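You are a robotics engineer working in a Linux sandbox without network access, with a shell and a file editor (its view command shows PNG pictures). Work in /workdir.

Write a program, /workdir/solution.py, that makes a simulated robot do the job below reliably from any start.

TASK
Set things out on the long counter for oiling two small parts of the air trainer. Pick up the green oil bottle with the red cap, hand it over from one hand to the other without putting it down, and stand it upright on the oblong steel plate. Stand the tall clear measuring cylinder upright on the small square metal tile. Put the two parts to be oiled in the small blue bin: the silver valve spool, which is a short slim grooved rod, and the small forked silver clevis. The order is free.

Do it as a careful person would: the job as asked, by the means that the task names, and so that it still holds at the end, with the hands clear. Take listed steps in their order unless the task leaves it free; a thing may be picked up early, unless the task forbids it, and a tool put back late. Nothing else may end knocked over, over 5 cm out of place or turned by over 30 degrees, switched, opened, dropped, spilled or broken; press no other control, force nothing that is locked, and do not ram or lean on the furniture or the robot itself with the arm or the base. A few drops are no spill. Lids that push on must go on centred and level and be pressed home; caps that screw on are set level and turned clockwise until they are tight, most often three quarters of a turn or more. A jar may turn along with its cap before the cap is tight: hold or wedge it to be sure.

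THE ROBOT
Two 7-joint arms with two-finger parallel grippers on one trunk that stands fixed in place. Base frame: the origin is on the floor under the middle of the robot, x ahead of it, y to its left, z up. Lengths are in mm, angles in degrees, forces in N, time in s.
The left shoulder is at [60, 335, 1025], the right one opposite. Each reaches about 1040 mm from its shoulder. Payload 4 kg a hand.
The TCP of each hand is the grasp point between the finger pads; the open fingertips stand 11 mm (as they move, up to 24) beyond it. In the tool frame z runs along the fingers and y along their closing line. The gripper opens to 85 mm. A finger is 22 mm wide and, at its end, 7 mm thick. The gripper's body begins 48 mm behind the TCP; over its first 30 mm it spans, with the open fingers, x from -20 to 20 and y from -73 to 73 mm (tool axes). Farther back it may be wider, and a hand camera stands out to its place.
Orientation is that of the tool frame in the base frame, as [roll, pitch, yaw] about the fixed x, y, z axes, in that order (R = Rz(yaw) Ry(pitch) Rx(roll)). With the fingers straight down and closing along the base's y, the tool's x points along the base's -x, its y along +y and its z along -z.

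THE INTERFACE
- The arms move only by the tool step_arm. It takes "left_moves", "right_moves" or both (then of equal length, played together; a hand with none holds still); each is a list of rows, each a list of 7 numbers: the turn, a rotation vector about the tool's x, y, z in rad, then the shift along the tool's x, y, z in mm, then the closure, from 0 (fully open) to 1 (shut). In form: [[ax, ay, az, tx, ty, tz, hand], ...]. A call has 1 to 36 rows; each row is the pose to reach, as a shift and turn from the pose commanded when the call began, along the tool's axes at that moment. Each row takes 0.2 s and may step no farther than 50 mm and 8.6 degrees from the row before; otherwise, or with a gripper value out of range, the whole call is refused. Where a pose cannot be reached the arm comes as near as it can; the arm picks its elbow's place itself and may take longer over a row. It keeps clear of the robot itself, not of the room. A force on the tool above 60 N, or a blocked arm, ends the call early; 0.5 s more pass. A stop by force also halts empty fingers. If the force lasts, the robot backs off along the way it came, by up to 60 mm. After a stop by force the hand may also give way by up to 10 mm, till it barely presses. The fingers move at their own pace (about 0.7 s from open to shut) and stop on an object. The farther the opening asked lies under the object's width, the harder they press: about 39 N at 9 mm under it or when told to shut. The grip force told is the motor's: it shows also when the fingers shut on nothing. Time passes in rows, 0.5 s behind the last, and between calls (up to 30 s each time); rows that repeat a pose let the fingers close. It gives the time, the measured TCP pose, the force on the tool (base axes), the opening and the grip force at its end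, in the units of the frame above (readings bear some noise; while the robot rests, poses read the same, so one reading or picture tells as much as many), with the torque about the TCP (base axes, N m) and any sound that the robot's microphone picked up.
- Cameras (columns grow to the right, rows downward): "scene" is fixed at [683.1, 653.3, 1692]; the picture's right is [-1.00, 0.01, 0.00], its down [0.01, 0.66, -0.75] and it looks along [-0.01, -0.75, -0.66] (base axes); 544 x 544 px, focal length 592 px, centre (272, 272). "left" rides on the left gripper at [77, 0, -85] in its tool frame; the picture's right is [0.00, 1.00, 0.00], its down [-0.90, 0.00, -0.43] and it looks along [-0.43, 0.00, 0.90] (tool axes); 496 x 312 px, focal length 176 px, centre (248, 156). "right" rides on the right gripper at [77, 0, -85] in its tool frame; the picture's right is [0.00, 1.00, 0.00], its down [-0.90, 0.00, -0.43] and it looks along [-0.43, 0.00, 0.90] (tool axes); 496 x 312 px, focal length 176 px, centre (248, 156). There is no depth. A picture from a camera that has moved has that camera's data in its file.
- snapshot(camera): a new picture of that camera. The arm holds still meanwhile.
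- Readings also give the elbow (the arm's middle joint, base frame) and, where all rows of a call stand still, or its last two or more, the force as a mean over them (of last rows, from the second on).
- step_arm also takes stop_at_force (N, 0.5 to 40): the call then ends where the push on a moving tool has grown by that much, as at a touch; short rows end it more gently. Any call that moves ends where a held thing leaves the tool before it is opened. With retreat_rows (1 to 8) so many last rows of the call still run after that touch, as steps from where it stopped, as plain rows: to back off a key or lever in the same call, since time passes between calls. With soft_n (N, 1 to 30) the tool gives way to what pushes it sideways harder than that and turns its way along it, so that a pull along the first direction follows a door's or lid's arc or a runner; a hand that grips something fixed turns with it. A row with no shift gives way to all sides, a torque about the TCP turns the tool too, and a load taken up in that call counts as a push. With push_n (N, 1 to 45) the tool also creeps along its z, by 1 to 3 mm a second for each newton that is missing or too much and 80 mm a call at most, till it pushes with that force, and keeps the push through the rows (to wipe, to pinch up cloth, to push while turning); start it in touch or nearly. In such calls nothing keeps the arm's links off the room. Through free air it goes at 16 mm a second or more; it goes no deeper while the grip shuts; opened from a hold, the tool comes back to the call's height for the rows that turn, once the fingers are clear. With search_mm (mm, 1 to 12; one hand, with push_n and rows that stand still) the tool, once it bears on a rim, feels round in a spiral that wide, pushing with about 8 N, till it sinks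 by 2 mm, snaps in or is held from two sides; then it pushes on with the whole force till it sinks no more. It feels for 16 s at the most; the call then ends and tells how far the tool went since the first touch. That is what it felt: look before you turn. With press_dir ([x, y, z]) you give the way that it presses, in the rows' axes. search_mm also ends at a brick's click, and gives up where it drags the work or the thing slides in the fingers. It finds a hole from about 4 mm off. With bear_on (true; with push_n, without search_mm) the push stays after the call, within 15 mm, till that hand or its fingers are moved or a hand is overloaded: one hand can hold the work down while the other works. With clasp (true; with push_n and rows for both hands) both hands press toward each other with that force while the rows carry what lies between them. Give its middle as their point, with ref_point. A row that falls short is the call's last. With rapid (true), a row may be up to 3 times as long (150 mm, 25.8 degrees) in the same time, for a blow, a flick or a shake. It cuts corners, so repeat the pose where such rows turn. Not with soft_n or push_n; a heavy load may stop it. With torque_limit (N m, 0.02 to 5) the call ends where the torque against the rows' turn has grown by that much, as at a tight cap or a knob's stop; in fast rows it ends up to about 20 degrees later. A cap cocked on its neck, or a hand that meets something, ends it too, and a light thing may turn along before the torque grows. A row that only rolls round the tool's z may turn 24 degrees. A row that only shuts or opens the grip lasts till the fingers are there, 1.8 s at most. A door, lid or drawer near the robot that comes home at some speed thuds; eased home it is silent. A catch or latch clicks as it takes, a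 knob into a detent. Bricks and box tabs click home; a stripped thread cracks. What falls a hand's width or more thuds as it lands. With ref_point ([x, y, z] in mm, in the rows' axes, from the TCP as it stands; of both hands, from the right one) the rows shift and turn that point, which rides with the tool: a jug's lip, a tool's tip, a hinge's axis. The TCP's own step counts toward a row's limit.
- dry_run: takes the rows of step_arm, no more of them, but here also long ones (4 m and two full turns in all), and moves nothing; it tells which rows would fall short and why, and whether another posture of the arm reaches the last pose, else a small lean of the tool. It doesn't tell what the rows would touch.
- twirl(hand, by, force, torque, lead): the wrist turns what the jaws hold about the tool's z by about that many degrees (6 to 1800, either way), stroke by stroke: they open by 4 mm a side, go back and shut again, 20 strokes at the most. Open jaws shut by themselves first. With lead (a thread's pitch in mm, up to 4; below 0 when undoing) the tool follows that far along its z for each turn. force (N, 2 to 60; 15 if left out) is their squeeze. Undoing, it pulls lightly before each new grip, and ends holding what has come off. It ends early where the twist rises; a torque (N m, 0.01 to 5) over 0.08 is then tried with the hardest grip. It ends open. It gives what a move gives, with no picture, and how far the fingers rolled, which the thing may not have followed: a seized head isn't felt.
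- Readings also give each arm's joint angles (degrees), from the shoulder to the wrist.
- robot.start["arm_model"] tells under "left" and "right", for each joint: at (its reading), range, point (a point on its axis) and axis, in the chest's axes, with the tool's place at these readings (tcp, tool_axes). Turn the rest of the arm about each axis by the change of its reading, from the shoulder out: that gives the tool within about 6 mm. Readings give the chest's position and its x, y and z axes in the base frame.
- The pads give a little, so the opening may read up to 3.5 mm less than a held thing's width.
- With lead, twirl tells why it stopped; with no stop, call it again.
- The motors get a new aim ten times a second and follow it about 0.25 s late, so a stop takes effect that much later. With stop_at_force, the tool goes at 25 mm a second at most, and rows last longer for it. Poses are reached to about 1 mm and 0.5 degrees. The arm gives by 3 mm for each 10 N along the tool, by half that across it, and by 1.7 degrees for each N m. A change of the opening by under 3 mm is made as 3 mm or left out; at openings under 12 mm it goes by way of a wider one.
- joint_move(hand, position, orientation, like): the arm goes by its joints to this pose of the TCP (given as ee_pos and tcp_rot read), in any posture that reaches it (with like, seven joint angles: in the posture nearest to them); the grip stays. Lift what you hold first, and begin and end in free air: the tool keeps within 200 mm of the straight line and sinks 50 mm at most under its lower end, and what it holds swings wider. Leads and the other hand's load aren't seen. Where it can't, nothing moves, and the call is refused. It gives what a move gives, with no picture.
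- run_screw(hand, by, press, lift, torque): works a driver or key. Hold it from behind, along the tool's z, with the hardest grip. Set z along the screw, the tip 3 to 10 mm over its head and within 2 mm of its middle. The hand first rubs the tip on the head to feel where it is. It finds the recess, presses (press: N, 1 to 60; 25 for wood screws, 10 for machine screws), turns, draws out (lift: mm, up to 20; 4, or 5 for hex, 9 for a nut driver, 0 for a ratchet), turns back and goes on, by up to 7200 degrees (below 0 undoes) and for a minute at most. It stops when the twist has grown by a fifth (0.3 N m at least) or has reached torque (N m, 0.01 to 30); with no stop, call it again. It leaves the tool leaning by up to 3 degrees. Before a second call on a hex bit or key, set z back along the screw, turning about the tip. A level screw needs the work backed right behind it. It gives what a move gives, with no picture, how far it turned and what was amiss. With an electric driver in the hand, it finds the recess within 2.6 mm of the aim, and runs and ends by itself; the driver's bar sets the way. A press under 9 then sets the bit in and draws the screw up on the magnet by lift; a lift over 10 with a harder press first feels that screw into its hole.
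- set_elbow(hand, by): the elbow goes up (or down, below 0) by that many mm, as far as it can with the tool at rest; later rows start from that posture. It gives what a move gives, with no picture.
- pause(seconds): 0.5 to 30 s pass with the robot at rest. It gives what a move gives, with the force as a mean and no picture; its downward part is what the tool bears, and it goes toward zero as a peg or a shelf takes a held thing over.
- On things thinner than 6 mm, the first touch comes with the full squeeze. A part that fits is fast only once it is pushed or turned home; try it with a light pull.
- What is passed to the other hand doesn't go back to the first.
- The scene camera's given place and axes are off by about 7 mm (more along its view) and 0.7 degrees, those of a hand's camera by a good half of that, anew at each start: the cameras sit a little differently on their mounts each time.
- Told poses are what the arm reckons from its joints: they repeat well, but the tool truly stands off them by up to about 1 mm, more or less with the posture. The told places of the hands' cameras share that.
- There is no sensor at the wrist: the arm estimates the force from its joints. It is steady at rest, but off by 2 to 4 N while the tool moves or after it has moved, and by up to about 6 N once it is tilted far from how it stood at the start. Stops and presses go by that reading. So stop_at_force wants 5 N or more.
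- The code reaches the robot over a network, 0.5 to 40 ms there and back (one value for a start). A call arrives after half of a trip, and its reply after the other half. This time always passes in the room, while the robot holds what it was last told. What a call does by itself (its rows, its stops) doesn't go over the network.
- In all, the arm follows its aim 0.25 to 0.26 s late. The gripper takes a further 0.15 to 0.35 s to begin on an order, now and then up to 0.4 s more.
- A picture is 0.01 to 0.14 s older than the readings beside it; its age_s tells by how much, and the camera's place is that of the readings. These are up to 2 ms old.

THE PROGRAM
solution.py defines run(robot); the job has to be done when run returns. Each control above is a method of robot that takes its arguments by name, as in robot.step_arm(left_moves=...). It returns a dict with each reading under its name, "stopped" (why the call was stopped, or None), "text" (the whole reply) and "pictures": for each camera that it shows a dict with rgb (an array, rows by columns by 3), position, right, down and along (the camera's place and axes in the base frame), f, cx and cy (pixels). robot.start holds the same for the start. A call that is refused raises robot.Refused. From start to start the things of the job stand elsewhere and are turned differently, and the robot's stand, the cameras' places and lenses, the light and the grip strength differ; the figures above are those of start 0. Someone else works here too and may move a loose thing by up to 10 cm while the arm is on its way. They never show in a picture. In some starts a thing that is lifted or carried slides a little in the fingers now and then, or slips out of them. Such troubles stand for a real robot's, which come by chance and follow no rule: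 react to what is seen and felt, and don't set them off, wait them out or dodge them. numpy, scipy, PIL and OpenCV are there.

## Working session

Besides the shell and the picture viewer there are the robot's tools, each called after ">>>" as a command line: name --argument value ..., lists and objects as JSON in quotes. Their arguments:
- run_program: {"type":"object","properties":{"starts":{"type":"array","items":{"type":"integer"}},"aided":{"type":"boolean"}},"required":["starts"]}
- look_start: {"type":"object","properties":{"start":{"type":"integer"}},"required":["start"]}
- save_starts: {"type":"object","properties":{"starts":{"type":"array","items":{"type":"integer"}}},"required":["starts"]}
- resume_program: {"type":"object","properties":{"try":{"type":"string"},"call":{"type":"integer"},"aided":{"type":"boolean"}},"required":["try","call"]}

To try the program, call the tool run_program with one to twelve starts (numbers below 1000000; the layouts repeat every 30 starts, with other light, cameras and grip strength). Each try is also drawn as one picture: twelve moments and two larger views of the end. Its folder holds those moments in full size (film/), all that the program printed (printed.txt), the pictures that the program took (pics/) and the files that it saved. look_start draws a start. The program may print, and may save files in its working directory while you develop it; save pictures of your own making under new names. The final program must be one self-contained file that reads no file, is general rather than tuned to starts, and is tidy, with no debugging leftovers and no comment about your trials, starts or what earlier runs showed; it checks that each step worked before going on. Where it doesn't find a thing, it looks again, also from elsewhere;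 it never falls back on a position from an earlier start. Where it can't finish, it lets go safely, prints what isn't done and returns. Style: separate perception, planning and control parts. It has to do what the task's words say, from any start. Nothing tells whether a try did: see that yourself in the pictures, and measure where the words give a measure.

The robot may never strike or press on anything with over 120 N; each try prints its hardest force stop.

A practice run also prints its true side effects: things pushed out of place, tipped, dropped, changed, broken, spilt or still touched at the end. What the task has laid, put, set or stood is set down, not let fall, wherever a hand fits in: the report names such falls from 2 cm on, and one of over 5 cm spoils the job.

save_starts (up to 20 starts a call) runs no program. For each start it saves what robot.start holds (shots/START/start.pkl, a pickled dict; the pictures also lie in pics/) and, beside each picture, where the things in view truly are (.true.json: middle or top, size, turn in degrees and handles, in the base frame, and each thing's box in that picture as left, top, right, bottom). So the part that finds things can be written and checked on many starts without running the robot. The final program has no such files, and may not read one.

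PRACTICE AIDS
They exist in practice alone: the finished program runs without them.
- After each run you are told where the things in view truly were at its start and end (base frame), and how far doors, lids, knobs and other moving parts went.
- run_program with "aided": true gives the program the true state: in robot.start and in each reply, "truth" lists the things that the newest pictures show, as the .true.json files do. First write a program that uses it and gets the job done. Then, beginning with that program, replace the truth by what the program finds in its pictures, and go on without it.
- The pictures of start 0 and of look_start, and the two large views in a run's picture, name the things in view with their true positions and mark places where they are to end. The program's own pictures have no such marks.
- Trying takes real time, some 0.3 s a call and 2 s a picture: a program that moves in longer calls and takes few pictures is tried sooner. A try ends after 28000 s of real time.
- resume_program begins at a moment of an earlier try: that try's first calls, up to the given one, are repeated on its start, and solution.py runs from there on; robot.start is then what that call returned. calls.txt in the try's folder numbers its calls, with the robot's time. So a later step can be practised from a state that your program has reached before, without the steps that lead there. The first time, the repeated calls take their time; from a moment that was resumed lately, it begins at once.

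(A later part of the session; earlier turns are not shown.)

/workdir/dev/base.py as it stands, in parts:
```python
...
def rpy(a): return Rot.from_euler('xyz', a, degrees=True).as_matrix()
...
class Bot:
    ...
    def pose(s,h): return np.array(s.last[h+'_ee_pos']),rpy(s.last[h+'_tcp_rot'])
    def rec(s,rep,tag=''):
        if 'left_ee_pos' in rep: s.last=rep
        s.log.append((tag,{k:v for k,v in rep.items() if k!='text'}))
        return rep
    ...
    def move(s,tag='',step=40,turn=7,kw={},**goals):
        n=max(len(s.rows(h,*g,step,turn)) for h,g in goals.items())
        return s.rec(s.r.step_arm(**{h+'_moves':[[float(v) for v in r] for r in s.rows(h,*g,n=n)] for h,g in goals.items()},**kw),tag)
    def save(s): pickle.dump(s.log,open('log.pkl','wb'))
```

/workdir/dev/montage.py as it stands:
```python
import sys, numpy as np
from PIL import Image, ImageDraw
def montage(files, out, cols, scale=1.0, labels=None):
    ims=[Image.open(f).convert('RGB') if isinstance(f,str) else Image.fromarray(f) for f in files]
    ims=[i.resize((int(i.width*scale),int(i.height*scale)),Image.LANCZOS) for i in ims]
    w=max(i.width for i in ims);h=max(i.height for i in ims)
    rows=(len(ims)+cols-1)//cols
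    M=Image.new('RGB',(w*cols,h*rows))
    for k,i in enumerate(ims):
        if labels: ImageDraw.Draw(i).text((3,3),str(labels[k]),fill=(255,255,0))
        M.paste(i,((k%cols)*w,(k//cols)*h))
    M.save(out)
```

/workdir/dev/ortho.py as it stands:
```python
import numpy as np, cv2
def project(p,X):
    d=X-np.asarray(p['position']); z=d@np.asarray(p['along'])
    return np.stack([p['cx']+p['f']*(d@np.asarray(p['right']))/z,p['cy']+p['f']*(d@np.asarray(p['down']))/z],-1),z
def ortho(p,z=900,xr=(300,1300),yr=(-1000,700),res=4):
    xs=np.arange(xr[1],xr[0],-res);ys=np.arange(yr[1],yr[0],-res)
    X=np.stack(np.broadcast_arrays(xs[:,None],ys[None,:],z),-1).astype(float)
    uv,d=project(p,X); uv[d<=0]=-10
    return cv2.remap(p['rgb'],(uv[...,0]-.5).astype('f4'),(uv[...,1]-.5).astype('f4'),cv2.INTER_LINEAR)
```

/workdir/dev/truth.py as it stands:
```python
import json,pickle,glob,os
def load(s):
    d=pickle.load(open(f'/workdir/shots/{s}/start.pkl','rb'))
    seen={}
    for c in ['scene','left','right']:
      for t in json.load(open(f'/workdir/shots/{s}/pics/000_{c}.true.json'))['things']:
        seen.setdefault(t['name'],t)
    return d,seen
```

View /workdir/dev/m0.png

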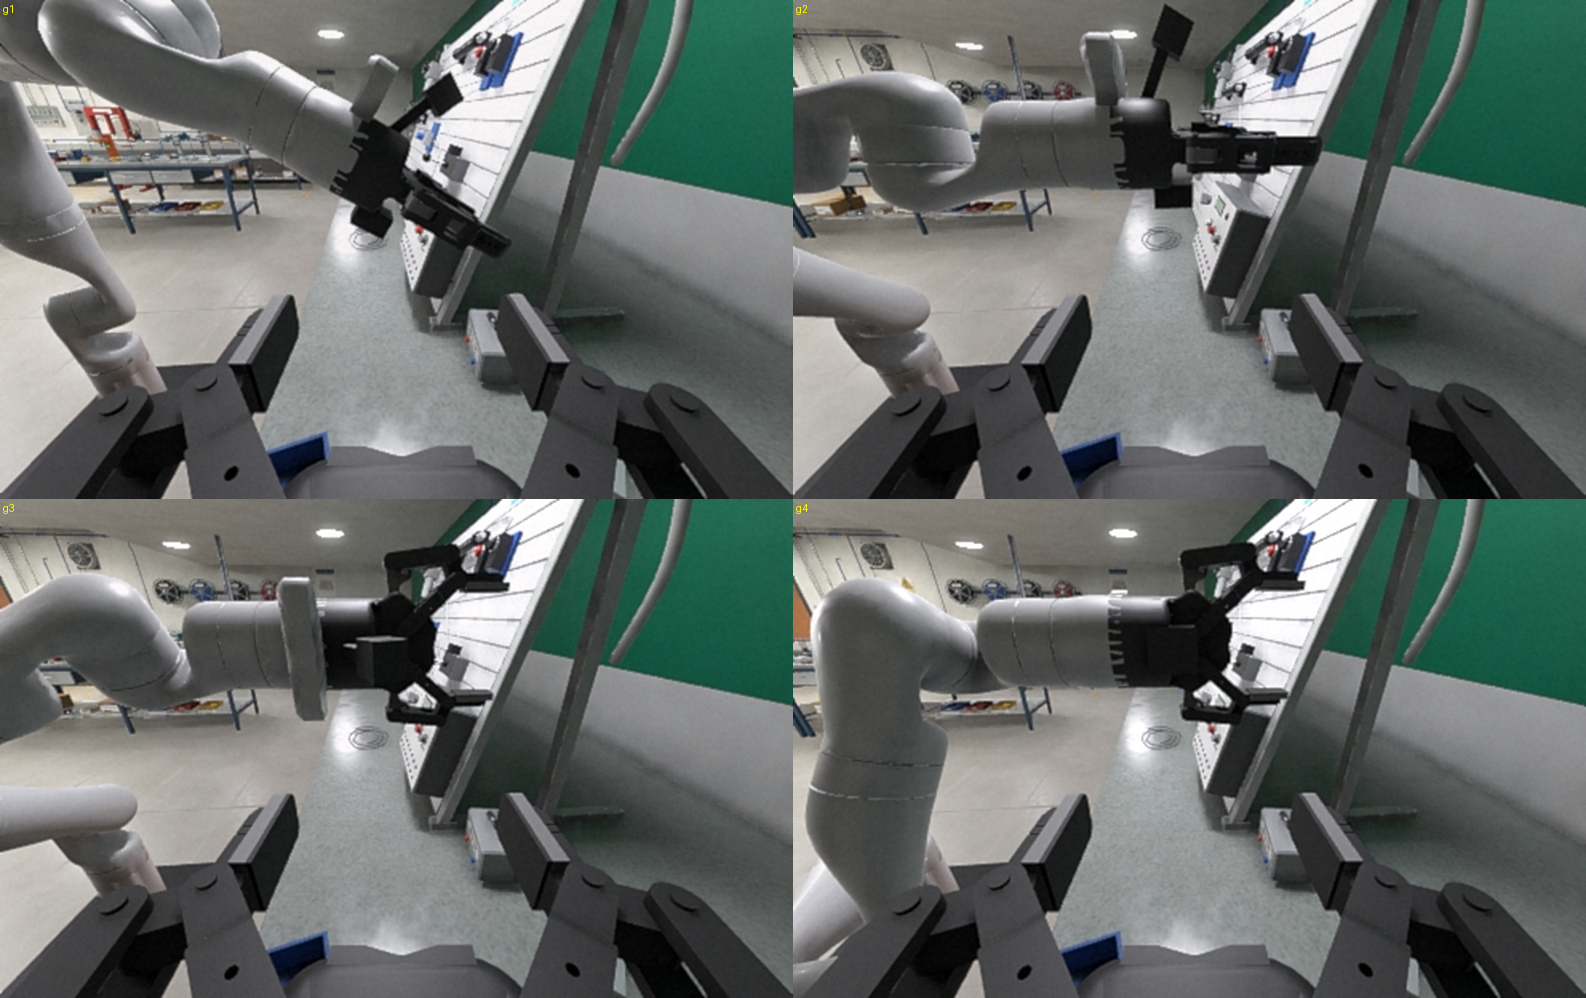

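```bash
cd /workdir/dev; cat > kin.py <<'E'
import numpy as np
from scipy.spatial.transform import Rotation as Rot
def rodr(a,t):
    K=np.array([[0,-a[2],a[1]],[a[2],0,-a[0]],[-a[1],a[0],0]]); return np.eye(3)+np.sin(t)*K+(1-np.cos(t))*K@K
class Arm:
    def __init__(s,m,chest):
        s.q0=np.radians(m['at']); s.P=np.array(m['point'])+chest; s.A=np.array(m['axis']); s.A/=np.linalg.norm(s.A,axis=1)[:,None]
        s.tcp=np.array(m['tcp'])+chest; s.R=np.array(m['tool_axes']).T; s.lim=np.radians(m['range'])
    def fk(s,q):
        R=np.eye(3);t=np.zeros(3);P=[];A=[]
        for i in range(7):
            P.append(R@s.P[i]+t);A.append(R@s.A[i])
            Ri=rodr(s.A[i],q[i]-s.q0[i]); t=t+R@(s.P[i]-Ri@s.P[i]); R=R@Ri
        return R@s.tcp+t,R@s.R,np.array(P),np.array(A)
    def track(s,q,p1,R1,n=30,w=np.ones(7),rs=300.,lam=5.):
        p0,R0,_,_=s.fk(q); rv=Rot.from_matrix(R0.T@R1).as_rotvec(); q=q.copy()
        for k in range(1,n+1):
            pt=p0+(p1-p0)*k/n; Rt=R0@Rot.from_rotvec(rv*k/n).as_matrix()
            for it in range(3):
                p,R,P,A=s.fk(q)
                e=np.r_[pt-p,rs*Rot.from_matrix(Rt@R.T).as_rotvec()]
                J=np.vstack([np.cross(A,p-P).T,rs*A.T])*w
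                q=np.clip(q+w*(J.T@np.linalg.solve(J@J.T+lam**2*np.eye(6),e)),*s.lim.T)
        return q
E
python3 -c "
import pickle,numpy as np
from kin import *
from base import rpy
np.set_printoptions(precision=1,suppress=True,linewidth=200)
for run in ('002','003'):
  L=pickle.load(open(f'../runs/{run}_start0/log.pkl','rb'))
  S=[(t,r) for t,r in L if 'left_ee_pos' in r][:11]
  for h in ('left','right'):
    a=Arm(L[0][1]['arm_model'][h],np.array(L[0][1]['chest position']))
    for (t0,r0),(t1,r1) in zip(S,S[1:]):
        q0=np.radians(r0[h+'_joint angles']);q1=np.array(r1[h+'_joint angles'])
        if t1=='jm' or np.abs(np.degrees(q0)-q1).max()<2: continue
        q=a.track(q0,np.array(r1[h+'_ee_pos']),rpy(r1[h+'_tcp_rot']))
        print(h,np.degrees(q0),q1,np.degrees(q)-q1, a.fk(np.radians(q1))[0]-r1[h+'_ee_pos'])
"
python3 -c "
import pickle,numpy as np,cv2
from ortho import project
from base import rpy
from montage import *
L=pickle.load(open('../runs/003_start0/log.pkl','rb'))
S=[r for t,r in L if 'state' in r]
ims=[]
for r,ax in ((S[1],0),(S[3],1)):
    p=r['pictures']['right'];c=np.array(r['state']['left_ee_pos']);R=rpy(r['state']['left_tcp_rot'])
    zs=np.arange(-360,40,.33);us=np.arange(130,-130,-.33)
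    X=c+zs[None,:,None]*R[:,2]+us[:,None,None]*R[:,ax]
    uv,_=project(p,X); o=cv2.remap(p['rgb'],(uv[...,0]-.5).astype('f4'),(uv[...,1]-.5).astype('f4'),cv2.INTER_CUBIC)
    o=(255*(o/255.)**.55).astype('u1')
    for z in range(-360,40,20): cv2.line(o,(int((z+360)/.33),0),(int((z+360)/.33),2000),(255,0,0) if z%100==0 else (255,255,0),1)
    for u in range(-120,130,20): cv2.line(o,(0,int((130-u)/.33)),(2000,int((130-u)/.33)),(255,0,0) if u%100==0 else (255,255,0),1)
    ims.append(o)
montage(ims,'m0.png',1,.9)
"
```

```text
left [  5.3  17.4 -30.3  75.9   8.7  89.  145.3] [ 26.1  19.9  -0.9  42.2   0.6 117.7 153.3] [-13.5   2.2 -28.9  -0.7  11.9  -0.7  -7.8] [0.1 0.7 0.7]
left [ 41.8  15.9  25.3  56.3   1.2  85.7 -18.4] [ 35.   24.6  25.3  52.2  -0.5  66.3 -15.4] [ 0.4  0.1  1.  -0.1 -0.7  0.1  0.3] [ 0.  -0.1 -0.7]
left [ 35.   24.6  25.3  52.2  -0.5  66.3 -15.4] [ 35.9  35.5  26.4  50.9   1.1  48.4 -21. ] [ 0.2  0.   0.5  0.1 -0.5 -0.1  0.3] [-0.2  0.1 -0.4]
left [ 35.9  35.5  26.4  50.9   1.1  48.4 -21. ] [ 30.9  42.    2.9  15.2   0.6 118.1 -28.6] [  2.5  -0.2  15.1   0.6 -12.1  -1.1   2.4] [0.4 0.5 0.5]
right [ -42.     5.6   12.9   72.7   -1.3  101.9 -125.4] [ -53.5    9.6   -0.6   52.5    0.1  117.5 -127. ] [10.5 -0.3 14.5  0.5 -2.7 -0.5  2.5] [ 0.2 -0.6 -0.2]
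right [-11.8  10.9 -21.9  62.8   7.7  82.6  -8.3] [ -8.1  19.7 -19.8  59.5  13.5  62.1 -10.3] [-0.5  0.1 -0.9 -0.   0.6  0.1 -0.3] [-0.1  0.3  0.4]
right [ -8.1  19.7 -19.8  59.5  13.5  62.1 -10.3] [-12.6  28.  -18.7  62.9  13.3  40.6  -6.1] [-0.3  0.1 -0.5  0.   0.5 -0.1 -0.3] [-0.4  0.3  0.1]
right [-12.6  28.  -18.7  62.9  13.3  40.6  -6.1] [-21.9  28.7 -17.8  41.5   8.  105.9   9.4] [-0.5  0.2 -1.4 -0.2  0.8  0.2 -0.4] [-0.   0.3 -0.3]
left [  5.3  17.4 -30.3  75.9   8.7  89.  145.3] [  9.   19.7 -30.6  52.9  10.4 109.6 145.4] [ 0.2 -0.1  0.3  0.  -0.1 -0.1  0.1] [-0.   0.2 -0.2]
left [ 40.8  15.9  23.8  56.2   1.6  85.7 -18.6] [ 53.   16.7  33.3  79.7  24.7  32.4 -40.1] [-1.1 -0.2 -1.7 -0.   1.4  0.3 -1.1] [ 0.4  0.3 -0.3]
left [ 53.1  16.6  33.4  79.9  24.8  32.2 -40.3] [ 87.5  39.6  96.5  97.7  42.6 -12.4 -81.7] [-0.2  1.6  1.6 -0.1  4.8 -1.2 -6.4] [-0.3  0.   0.3]
left [ 87.5  39.6  96.5  97.7  42.6 -12.4 -81.7] [ 82.2  57.9 115.8  98.2  64.1 -33.3 -31.4] [-0.4  0.9  0.8  0.   0.2 -1.  -1. ] [0.1 0.5 1.2]
left [ 82.2  57.9 115.8  98.2  64.1 -33.3 -31.4] [ 57.1  84.8 153.2  96.9  53.2 -74.7 115.5] [  30.6  -52.5  -65.4    0.9  -54.7   65.8 -236.1] [ 0.1 -0.3 -0.3]
left [ 57.1  84.8 153.2  96.9  53.2 -74.7 115.5] [  32.    74.7  175.2   75.2   33.  -116.1  175.6] [ 2.  -0.3 -2.5  0.1  3.7  1.3 -0.6] [ 0.5  0.4 -0.4]
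right [ -42.     5.6   12.9   72.7   -1.3  101.9 -125.4] [ -42.     6.2   13.2   67.9   -1.5  105.9 -125.2] [-0.1  0.1 -0.1  0.   0.   0.1 -0.1] [-0.1 -0.1  0.6]
right [-11.6  10.7 -21.8  63.    7.8  82.3  -8.5] [-25.4   5.5 -23.1 101.2 -75.6  44.5  93.2] [-0.5 -0.  -0.6  0.   0.1 -0.2 -0.1] [-0.1  0.5  0.2]
right [-25.4   5.5 -23.1 101.2 -75.6  44.5  93.2] [-20.6  34.5 -28.2  77.4 -77.9  77.6 108.5] [-1.1  0.4 -2.  -0.2  1.1 -0.9 -0.4] [-0.   0.2 -0.4]
right [-20.7  34.5 -28.2  77.5 -78.   77.5 108.5] [-34.7   8.5 -15.9  97.9 -73.8  60.2  97.7] [-0.   0.1 -0.1 -0.   0.1 -0.  -0. ] [ 0.1 -0.7  0.6]
```

View /workdir/dev/m0.png

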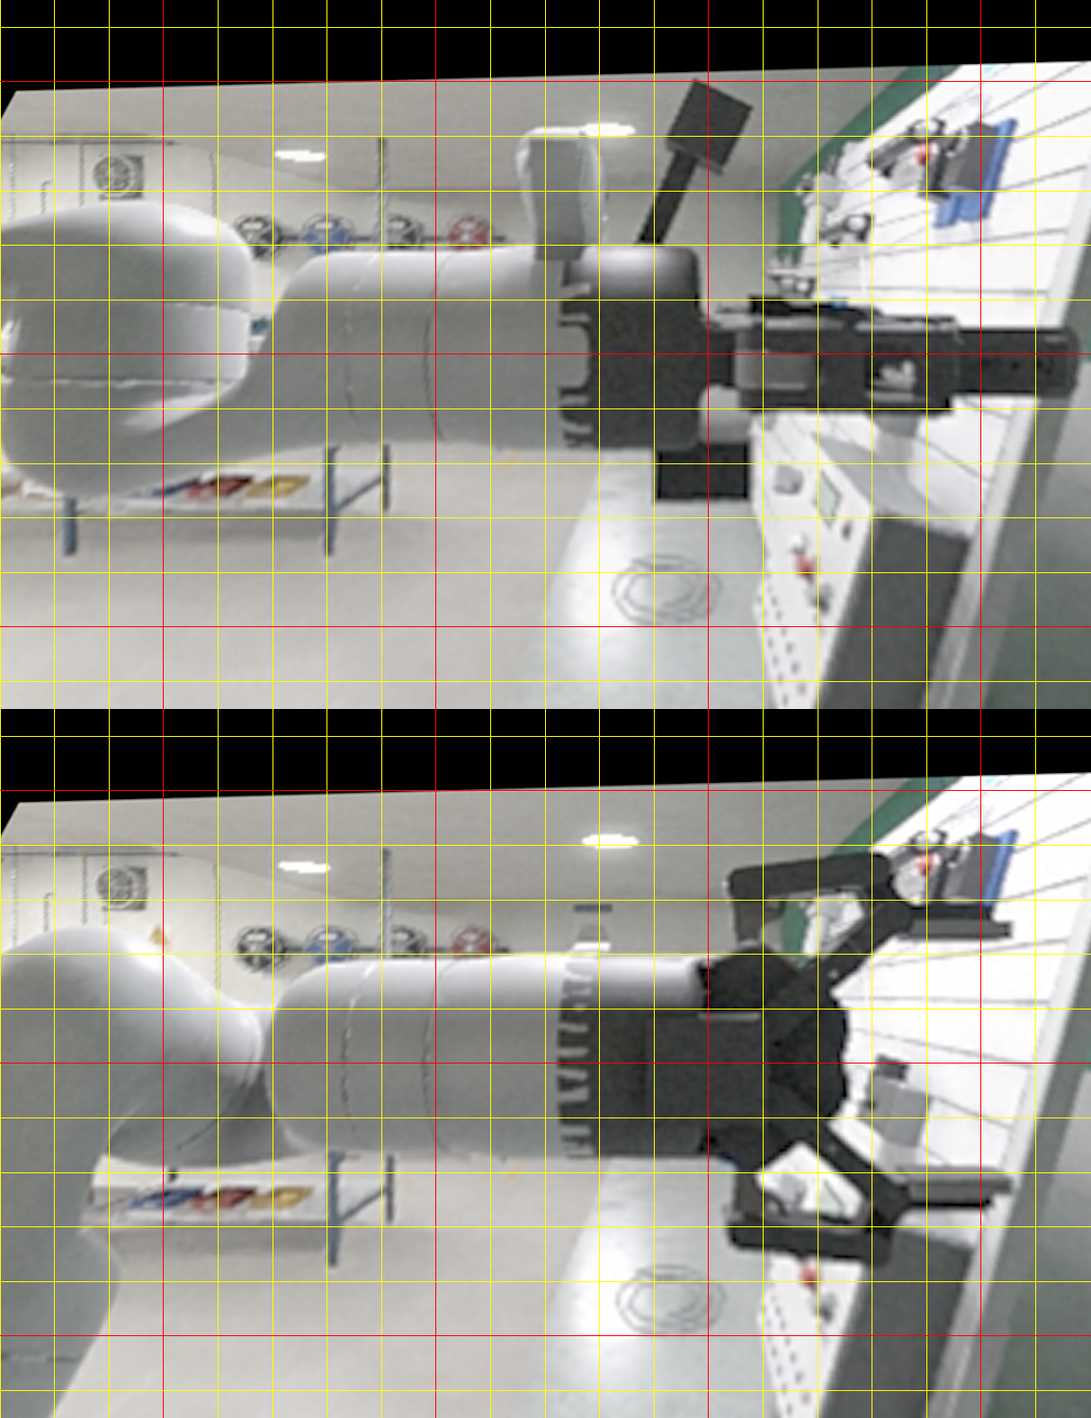

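```bash
cd /workdir; cat > dev/kin2.py <<'E'
def axis_turn(axis, angle):
    k = np.cross(np.eye(3), axis)
    angle = np.asarray(angle)[..., None, None]
    return np.eye(3) + np.sin(angle) * k + (1 - np.cos(angle)) * (k @ k)

def tool_axes(heading, pitch):
    h, p = np.radians(heading), np.radians(pitch)
    x = np.stack([np.cos(h) * np.sin(p), np.sin(h) * np.sin(p), np.cos(p)], -1)
    z = np.stack([np.cos(h) * np.cos(p), np.sin(h) * np.cos(p), -np.sin(p)], -1)
    return np.stack([x, np.cross(z, x), z], -1)
Y,Z=np.eye(3)[1:]
class Arm:
    def __init__(self, model, chest):
        self.at = np.array(model["at"])
        self.limits = np.array(model["range"])
        self.points = np.array(model["point"]) + chest
        self.axes = np.array(model["axis"]); self.axes/=np.linalg.norm(self.axes,axis=1)[:,None]
        self.tcp = np.array(model["tcp"]) + chest
        self.tool = np.array(model["tool_axes"]).T
        tcp, self.rest_tool, points, axes = self.forward(np.zeros(7))
        self.signs = np.sign(axes[:, 1] + axes[:, 2])
        self.shoulder = np.array([*points[0, :2], points[1, 2]])
        self.offset = points[5, 1] - points[0, 1]
        self.upper, self.fore, self.hand = np.diff([points[1, 2], points[3, 2], points[5, 2], tcp[2]])
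        self.dbg=(tcp,points,axes)
    def forward(self, joints):
        turn, shift = np.eye(3), np.zeros(np.shape(joints)[:-1] + (3,))
        points, axes = [], []
        for i, (point, axis) in enumerate(zip(self.points, self.axes)):
            points.append(turn @ point + shift)
            axes.append(turn @ axis + 0 * shift)
            turn = turn @ axis_turn(axis, np.radians(joints[..., i] - self.at[i]))
            shift = points[-1] - turn @ point
        return turn @ self.tcp + shift, turn @ self.tool, np.stack(points, -2), np.stack(axes, -2)
    def inverse(self, pose, flip=False):
        axes = tool_axes(pose[..., 3], pose[..., 4])
        wrist = pose[..., :3] - self.hand * axes[..., 2] - self.shoulder
        with np.errstate(invalid="ignore"):
            out = np.sqrt(wrist[..., 0] ** 2 + wrist[..., 1] ** 2 - self.offset ** 2)
            span = np.hypot(out, wrist[..., 2])
            a1 = np.arctan2(wrist[..., 1], wrist[..., 0]) - np.arctan2(self.offset, out)
            a4 = np.arccos((span ** 2 - self.upper ** 2 - self.fore ** 2) / (2 * self.upper * self.fore))
        a2 = np.arctan2(out, wrist[..., 2]) - np.arctan2(self.fore * np.sin(a4), self.upper + self.fore * np.cos(a4))
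        m = axis_turn(Y, -a2 - a4) @ axis_turn(Z, -a1) @ axes @ self.rest_tool.T
        s = np.where((m[..., 0, 2] < 0) != flip, -1.0, 1.0)
        a5 = np.arctan2(s * m[..., 1, 2], s * m[..., 0, 2])
        a6 = s * np.arccos(np.clip(m[..., 2, 2], -1, 1))
        a7 = np.arctan2(s * m[..., 2, 1], -s * m[..., 2, 0])
        return np.degrees(np.stack([a1, a2, 0 * a1, a4, a5, a6, a7], -1)) * self.signs
E
cd dev; (echo "import numpy as np"; cat kin2.py) > k2.py; python3 -c "
from k2 import *
from truth import load
np.set_printoptions(precision=2,suppress=True,linewidth=200)
for s in (0,5):
  d,_=load(s)
  for h in ('left','right'):
    a=Arm(d['arm_model'][h],np.array(d['chest position']))
    print(a.signs,a.shoulder,a.offset,a.upper,a.fore,a.hand, a.dbg[0], a.rest_tool.ravel())
    P=np.array([[560,150,1250,0,65],[700,0,1000,20,20],[600,-100,915,100,85.],[800,0,1000,-30,10]])
    q=a.inverse(P); t,R,_,_=a.forward(q); print(q); print((t-P[:,:3]).ravel(), np.abs(R-tool_axes(P[:,3],P[:,4])).max((1,2)))
print(a.dbg)
"
cd ..; cat dev/base.py dev/kin2.py > solution.py; cat >> solution.py <<'E'
def run(robot):
    b=Bot(robot); b.rec(robot.start,'start')
    np.set_printoptions(precision=1,suppress=True,linewidth=200)
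    A={h:Arm(robot.start['arm_model'][h],np.array(robot.start['chest position'])) for h in ('left','right')}
    def jm(h,*p):
        p=np.array(p,float); q=A[h].inverse(p); q0=np.array(b.last[h+'_joint angles']); t0=b.last['t']
        e=Rot.from_matrix(tool_axes(p[3],p[4])).as_euler('xyz',degrees=True)
        try: r=b.rec(robot.joint_move(hand=h,position=p[:3].tolist(),orientation=e.tolist(),like=q.tolist()),'jm')
        except robot.Refused as x: print('refused',p,q,x); return
        print(h,p,np.array(r[h+'_ee_pos'])-p[:3],np.array(r[h+'_joint angles'])-q,'dq %.0f dt %.1f'%(np.abs(q-q0).max(),r['t']-t0),r['stopped'])
    def snap(c,tag):
        r=robot.snapshot(camera=c); r['state']={k:v for k,v in b.last.items() if k not in('pictures','text','truth')}; b.rec(r,tag)
    b.move(**{h:(np.array([*b.pose(h)[0][:2],1220]),b.pose(h)[1]) for h in ('left','right')})
    jm('right',450,-600,1250,-30,65); jm('left',560,150,1250,0,65)
    jm('left',790,250,1060,-5,60); snap('left','spool'); 
    jm('left',815,270,1015,0,60); snap('left','spool'); 
    jm('left',700,150,1150,-10,60)
    jm('left',850,62,980,-20,55); snap('left','tile')
    jm('left',600,0,1150,-30,65)
    jm('left',520,-150,960,-45,70); snap('left','clevis')
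    jm('left',500,-130,960,-45,45); snap('left','clevis')
    jm('left',450,-150,1150,-55,30)
    jm('left',440,-330,1020,-68,10); snap('left','bottle')
    jm('left',430,-300,980,-68,0); snap('left','bottle')
    jm('left',460,-280,1150,-60,10)
    jm('left',590,-340,1150,-55,15)
    jm('left',590,-360,1020,-55,15); snap('left','cyl')
    jm('left',590,-360,1000,-55,0); snap('left','cyl')
    jm('left',590,-340,1150,-55,15)
    jm('left',473,41,1100,-35,65); jm('left',473,41,1000,-35,65); snap('left','bin')
    b.save()
E
```

```text
[-1.  1.  1.  1.  1.  1.  1.] [  59.9  329.9 1024.8] -1.2082107433057558 420.7503355922604 314.39759943593003 309.500146782118 [  59.98  328.52 2069.45] [-1.  0. -0. -0. -1. -0. -0. -0.  1.]
[[  25.8    15.56   -0.     55.83   10.63   85.92  -24.44]
 [  49.37   49.06   -0.     79.2    85.86   61.86 -123.55]
 [  39.86     nan   -0.       nan     nan     nan     nan]
 [  20.31   48.68   -0.     93.65   14.05  -43.05   -8.67]]
[-0.1  -0.   -0.07  0.02  0.45 -0.28   nan   nan   nan -0.02  0.02 -0.15] [ 0.  0. nan  0.]
[ 1.  1. -1.  1. -1.  1. -1.] [  59.9 -330.1 1024.8] 1.1603807239628168 420.7117402436277 314.40233798393024 309.4999837461867 [  59.83 -328.77 2069.41] [-1.  0. -0. -0. -1. -0. -0. -0.  1.]
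[[  52.32     nan   -0.       nan     nan     nan     nan]
 [  32.01   36.68   -0.    107.95  -19.52  -35.81   11.88]
 [  20.37   42.97   -0.     67.37   -5.27   68.84   81.5 ]
 [  45.28   68.16   -0.     45.78   86.56   72.59 -112.11]]
[  nan   nan   nan  0.01  0.1   0.09 -0.06  0.11  0.09  0.02 -0.26 -0.39] [nan  0.  0.  0.]
[-1.  1.  1.  1.  1.  1.  1.] [  60.   330.  1024.8] -1.2442547268264548 420.7142203741903 314.4087168143151 309.5000163311979 [  59.98  328.64 2069.42] [-1. -0.  0.  0. -1.  0.  0.  0.  1.]
[[  25.82   15.55   -0.     55.83   10.63   85.91  -24.43]
 [  49.38   49.06   -0.     79.19   85.86   61.86 -123.53]
 [  39.87     nan   -0.       nan     nan     nan     nan]
 [  20.32   48.67   -0.     93.65   14.04  -43.06   -8.65]]
[-0.12 -0.14 -0.01  0.01  0.22 -0.19   nan   nan   nan -0.09 -0.13 -0.04] [ 0.  0. nan  0.]
[ 1.  1. -1.  1. -1.  1. -1.] [  60.  -330.  1024.8] 1.221680622327824 420.7282654798739 314.3723317713691 309.5008315781322 [  59.98 -328.51 2069.4 ] [-1. -0.  0.  0. -1.  0.  0.  0.  1.]
[[  52.32     nan   -0.       nan     nan     nan     nan]
 [  31.99   36.67   -0.    107.98  -19.49  -35.84   11.85]
 [  20.36   42.96   -0.     67.41   -5.28   68.81   81.51]
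 [  45.28   68.14   -0.     45.83   86.58   72.59 -112.16]]
[  nan   nan   nan  0.08  0.23  0.14 -0.09  0.2   0.04  0.07 -0.16 -0.33] [nan  0.  0.  0.]
(array([  59.98, -328.51, 2069.4 ]), array([[  60.  , -330.  ,  896.4 ],
       [  60.01, -335.41, 1024.8 ],
       [  60.02, -341.8 , 1235.21],
       [  60.03, -335.38, 1445.53],
       [  60.04, -328.99, 1653.95],
       [  60.01, -328.78, 1759.9 ],
       [  59.99, -328.62, 1927.4 ]]), array([[ 0.,  0.,  1.],
       [-0.,  1.,  0.],
       [-0.,  0., -1.],
       [ 0.,  1., -0.],
       [-0.,  0., -1.],
       [ 0.,  1., -0.],
       [-0., -0., -1.]]))
```

>>> run_program --starts '[0]' --aided true

```text
start 0: the program ran to its end; ended at 65 s after 30 calls; force stops 0; side effects: none; picture: runs/004_start0/film.png
truly, at the start (base frame, mm): air tool oil can middle [477.0, -425.0, 985.0], turned 146.0 degrees; steel slide plate middle [858.0, -147.0, 906.0], turned -132.0 degrees; measuring cylinder middle [646.0, -442.0, 985.0], turned 151.0 degrees; polished metal tile middle [902.0, 62.0, 904.0], turned -130.0 degrees; valve spool middle [827.0, 270.0, 983.0], turned -90.0 degrees; bin blue top [473.0, 41.0, 903.0], turned 14.0 degrees; rod clevis middle [540.0, -170.0, 910.0], turned -34.0 degrees; parts bin middle [473.0, 41.0, 925.0], turned 14.0 degrees; power supply box middle [823.0, 271.0, 937.0], turned -98.0 degrees
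truly, at the end (base frame, mm): air tool oil can middle [477.0, -425.0, 985.0], turned 146.0 degrees; steel slide plate middle [858.0, -147.0, 906.0], turned -132.0 degrees; measuring cylinder middle [646.0, -442.0, 985.0], turned 151.0 degrees; polished metal tile middle [902.0, 62.0, 904.0], turned -130.0 degrees; valve spool middle [827.0, 270.0, 983.0], turned -90.0 degrees; bin blue top [473.0, 41.0, 903.0], turned 14.0 degrees; rod clevis middle [540.0, -170.0, 910.0], turned -34.0 degrees; parts bin middle [473.0, 41.0, 925.0], turned 14.0 degrees; power supply box middle [823.0, 271.0, 937.0], turned -98.0 degrees
right [ 450. -600. 1250.  -30.   65.] [ 0.4  0.4 -0.3] [-1.4 -0.  -1.8  0.1  0.5 -0.2 -0.4] dq 132 dt 7.4 None
left [ 560.  150. 1250.    0.   65.] [-0.4  0.5  0.3] [ 0.1 -0.1  0.1 -0.   0.1  0.1  0.2] dq 170 dt 9.3 None
left [ 790.  250. 1060.   -5.   60.] [-0.1  0.4 -1.1] [-0.7  0.1 -1.5  0.   1.2  0.  -0.6] dq 30 dt 2.2 None
left [ 815.  270. 1015.    0.   60.] [0.1 0.1 0.1] [ 0.3  0.1  0.9 -0.3 -0.9  0.4  0.7] dq 5 dt 1.1 None
left [ 700.  150. 1150.  -10.   60.] [-0.2  1.   0.2] [-0.6 -0.2 -1.3  0.4  1.1 -0.3 -0.5] dq 16 dt 2.2 None
left [850.  62. 980. -20.  55.] [-0.3  0.9  0.1] [-0.5  0.  -1.4 -0.1  1.4  0.2 -0.7] dq 27 dt 2.7 None
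left [ 600.    0. 1150.  -30.   65.] [-0.3 -0.1  0.5] [-0.7  0.1 -1.3 -0.2  0.6  0.2 -0.4] dq 28 dt 2.1 None
left [ 520. -150.  960.  -45.   70.] [-0.3 -0.1  0. ] [ 0.1 -0.  -0.2  0.1  0.7  0.1 -0.6] dq 20 dt 1.8 None
left [ 500. -130.  960.  -45.   45.] [-0.3 -0.1  0.3] [  0.1  -0.    0.2  -0.1 -10.   -0.1  10.1] dq 61 dt 3.7 None
left [ 450. -150. 1150.  -55.   30.] [0.1 0.  0.1] [-1.5  0.  -1.8 -0.   2.2 -0.3 -2. ] dq 111 dt 6.5 None
left [ 440. -330. 1020.  -68.   10.] [0.  0.4 1. ] [-1.2 -0.1 -1.9 -0.  -0.7  0.6  1.5] dq 70 dt 4.2 None
left [ 430. -300.  980.  -68.    0.] [0.3 0.1 0.6] [-1.5 -0.2 -1.9 -0.2  0.6  0.8  1.3] dq 27 dt 2.2 None
left [ 460. -280. 1150.  -60.   10.] [-0.3  0.1  0.7] [-1.7  0.  -2.4 -0.  -1.2  0.1  1.9] dq 43 dt 2.9 None
left [ 590. -340. 1150.  -55.   15.] [ 0.5  0.3 -0.2] [-0.1  0.   0.   0.1 -0.3 -0.3  0.4] dq 30 dt 2.2 None
left [ 590. -360. 1020.  -55.   15.] [-0.1 -0.3  0. ] [-0.3  0.  -0.4 -0.2  0.4  0.2 -0.1] dq 24 dt 2.1 None
left [ 590. -360. 1000.  -55.    0.] [0.  0.4 0.4] [-0.4 -0.  -0.8  0.1 -0.2 -0.1  0.8] dq 27 dt 2.1 None
left [ 590. -340. 1150.  -55.   15.] [ 0.2 -0.5 -0.8] [ 0.2  0.1  0.2 -0.1  0.3 -0.1 -0.6] dq 42 dt 3.6 None
left [ 473.   41. 1100.  -35.   65.] [-0.2  0.2  0.3] [-3.   0.1 -3.7 -0.1  1.2 -0.1 -1.1] dq 63 dt 4.0 None
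left [ 473.   41. 1000.  -35.   65.] [-0.5 -0.6 -0.3] [-0.6  0.  -1.   0.   1.  -0.  -1. ] dq 18 dt 1.6 None
```

```bash
cd /workdir/dev; python3 -c "
import pickle,numpy as np
from montage import *
L=pickle.load(open('../runs/004_start0/log.pkl','rb'))
S=[(t,list(r['pictures'].values())[0]['rgb']) for t,r in L if 'state' in r]
montage([s[1][:260,80:416] for s in S],'m0.png',3,1.6,[s[0] for s in S])
"
```

```text
(no output)
```

View /workdir/dev/m0.png

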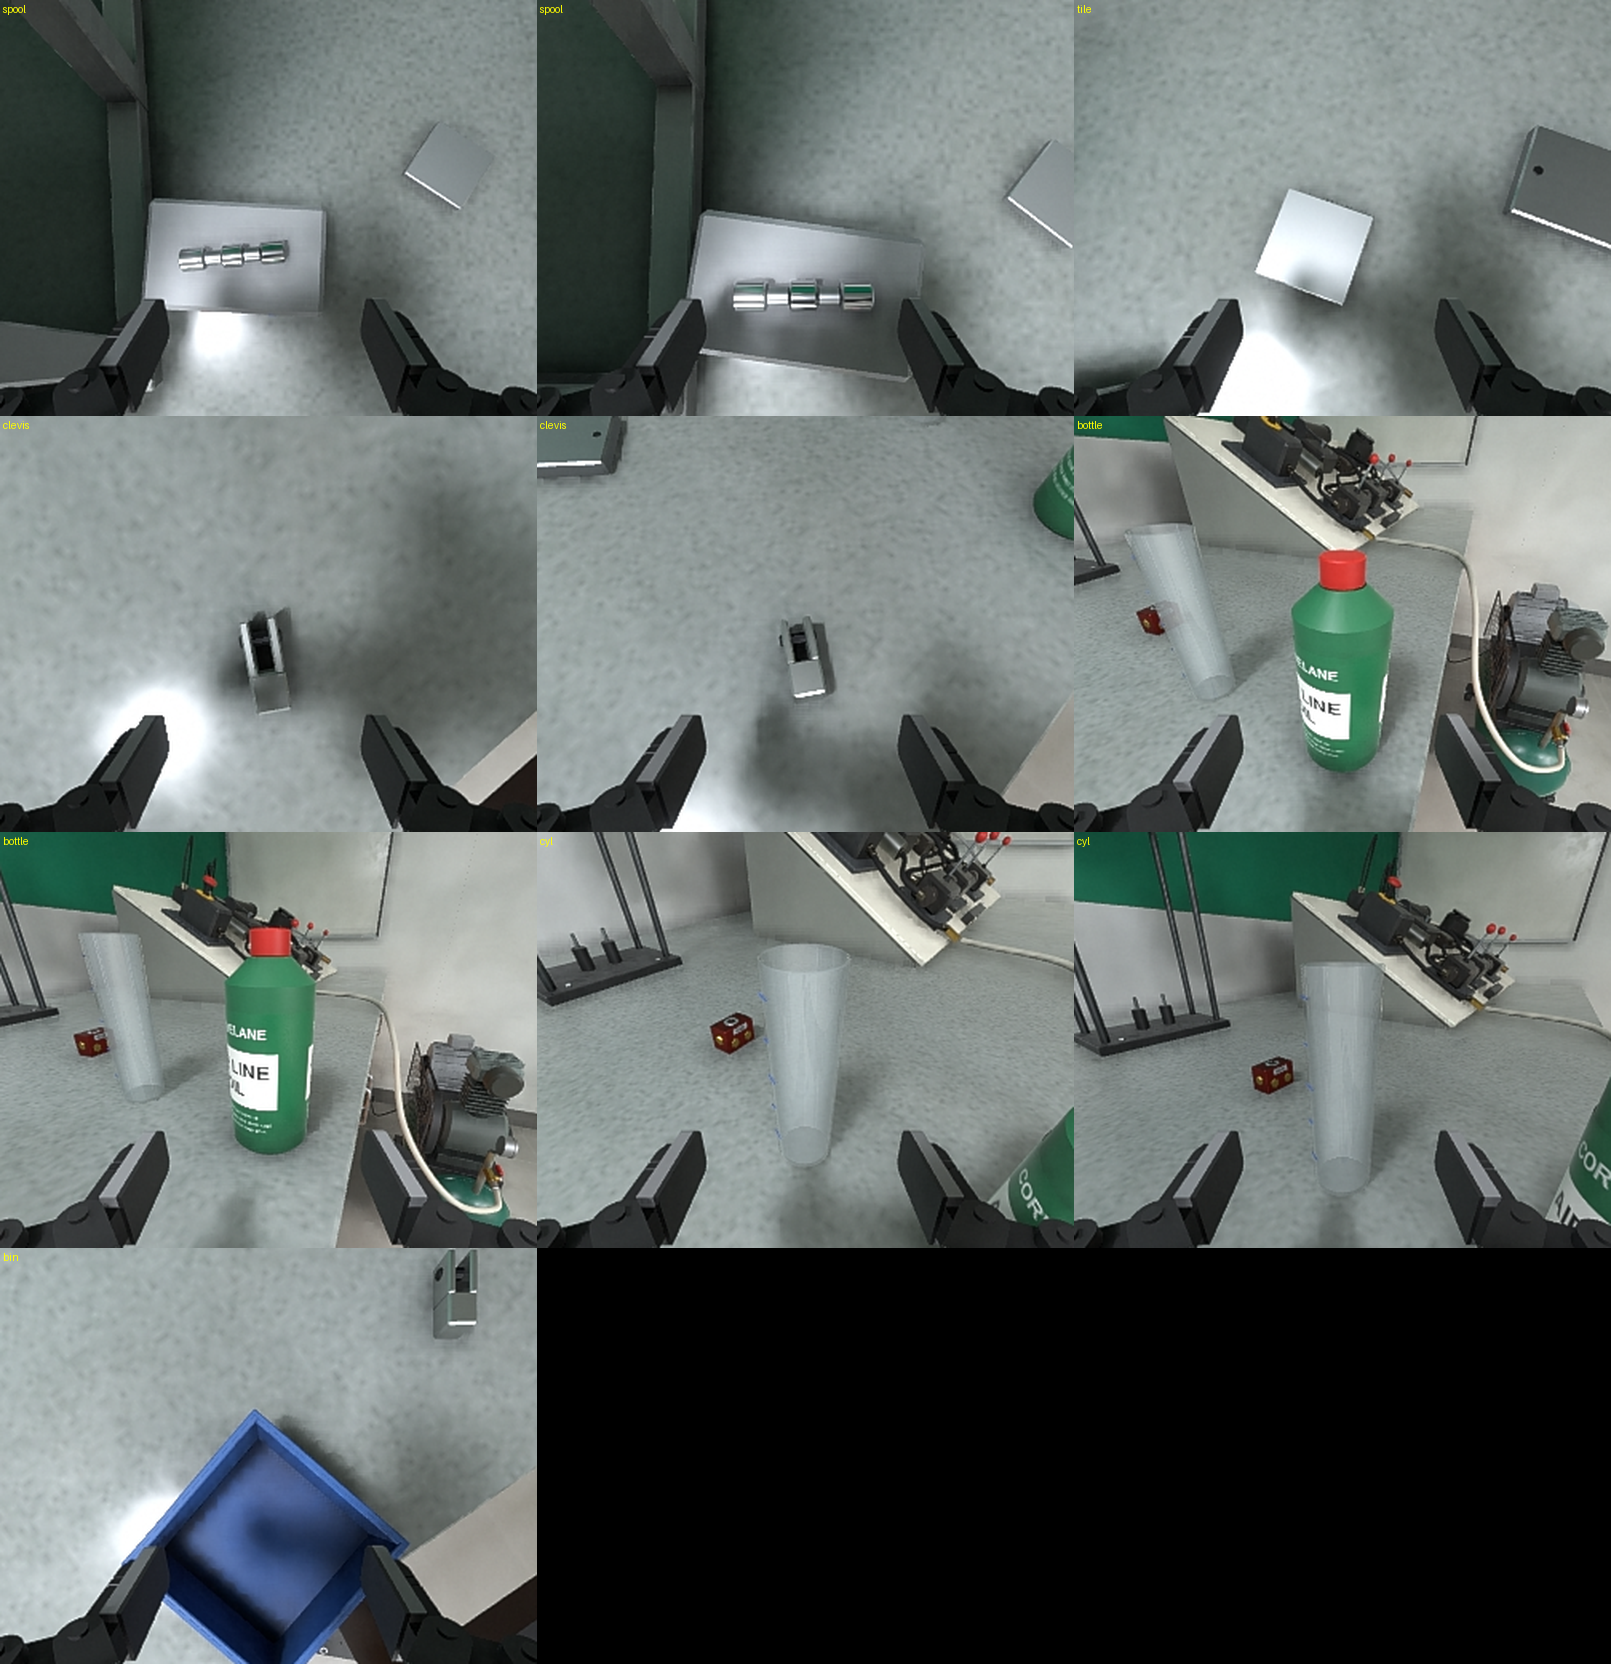

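```bash
cd /workdir/dev; python3 -c "
import pickle,numpy as np,cv2
from ortho import project
from montage import *
L=pickle.load(open('../runs/004_start0/log.pkl','rb'))
S=[list(r['pictures'].values())[0] for t,r in L if 'state' in r]
def rect(p,c,u,v,U,V,res,step=10):
    us=np.arange(U[0],U[1],res);vs=np.arange(V[1],V[0],-res)
    X=np.array(c)+us[None,:,None]*np.array(u)+vs[:,None,None]*np.array(v)
    uv,_=project(p,X); o=cv2.remap(p['rgb'],(uv[...,0]-.5).astype('f4'),(uv[...,1]-.5).astype('f4'),cv2.INTER_CUBIC)
    o=np.clip((o-40.)*1.4,0,255).astype('u1')
    for a in range(U[0],U[1],step):
      for b in range(V[0],V[1],step):
        cv2.circle(o,(int((a-U[0])/res),int((V[1]-b)/res)),1,(255,0,255) if a%50==0 or b%50==0 else (255,255,0),-1)
    return o
ims=[]
for p,c in ((S[6],[477,-425,900]),(S[8],[646,-442,900])):
    d=np.array(c)-p['position'];d[2]=0;d/=np.linalg.norm(d)
    ims.append(rect(p,c,[d[1],-d[0],0],[0,0,1],(-50,50),(-20,190),.3))
def dirs(y): y=np.radians(y); return [np.cos(y),np.sin(y),0],[-np.sin(y),np.cos(y),0]
ims.append(np.vstack([rect(S[1],[827,270,983],*dirs(-90),(-50,50),(-20,20),.3),rect(S[3],[540,-170,920],*dirs(-34),(-50,50),(-20,20),.3),rect(S[4],[540,-170,920],*dirs(-34),(-50,50),(-20,20),.3),rect(S[2],[902,62,909],*dirs(-130),(-50,50),(-40,40),.3)]))
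ims.append(np.vstack([rect(S[9],[473,41,950],*dirs(14),(-80,80),(-80,80),.45),rect(S[0],[823,271,975],*dirs(-98),(-80,80),(-60,60),.45)]))
montage(ims,'m0.png',4,1)
"
```

```text
(no output)
```

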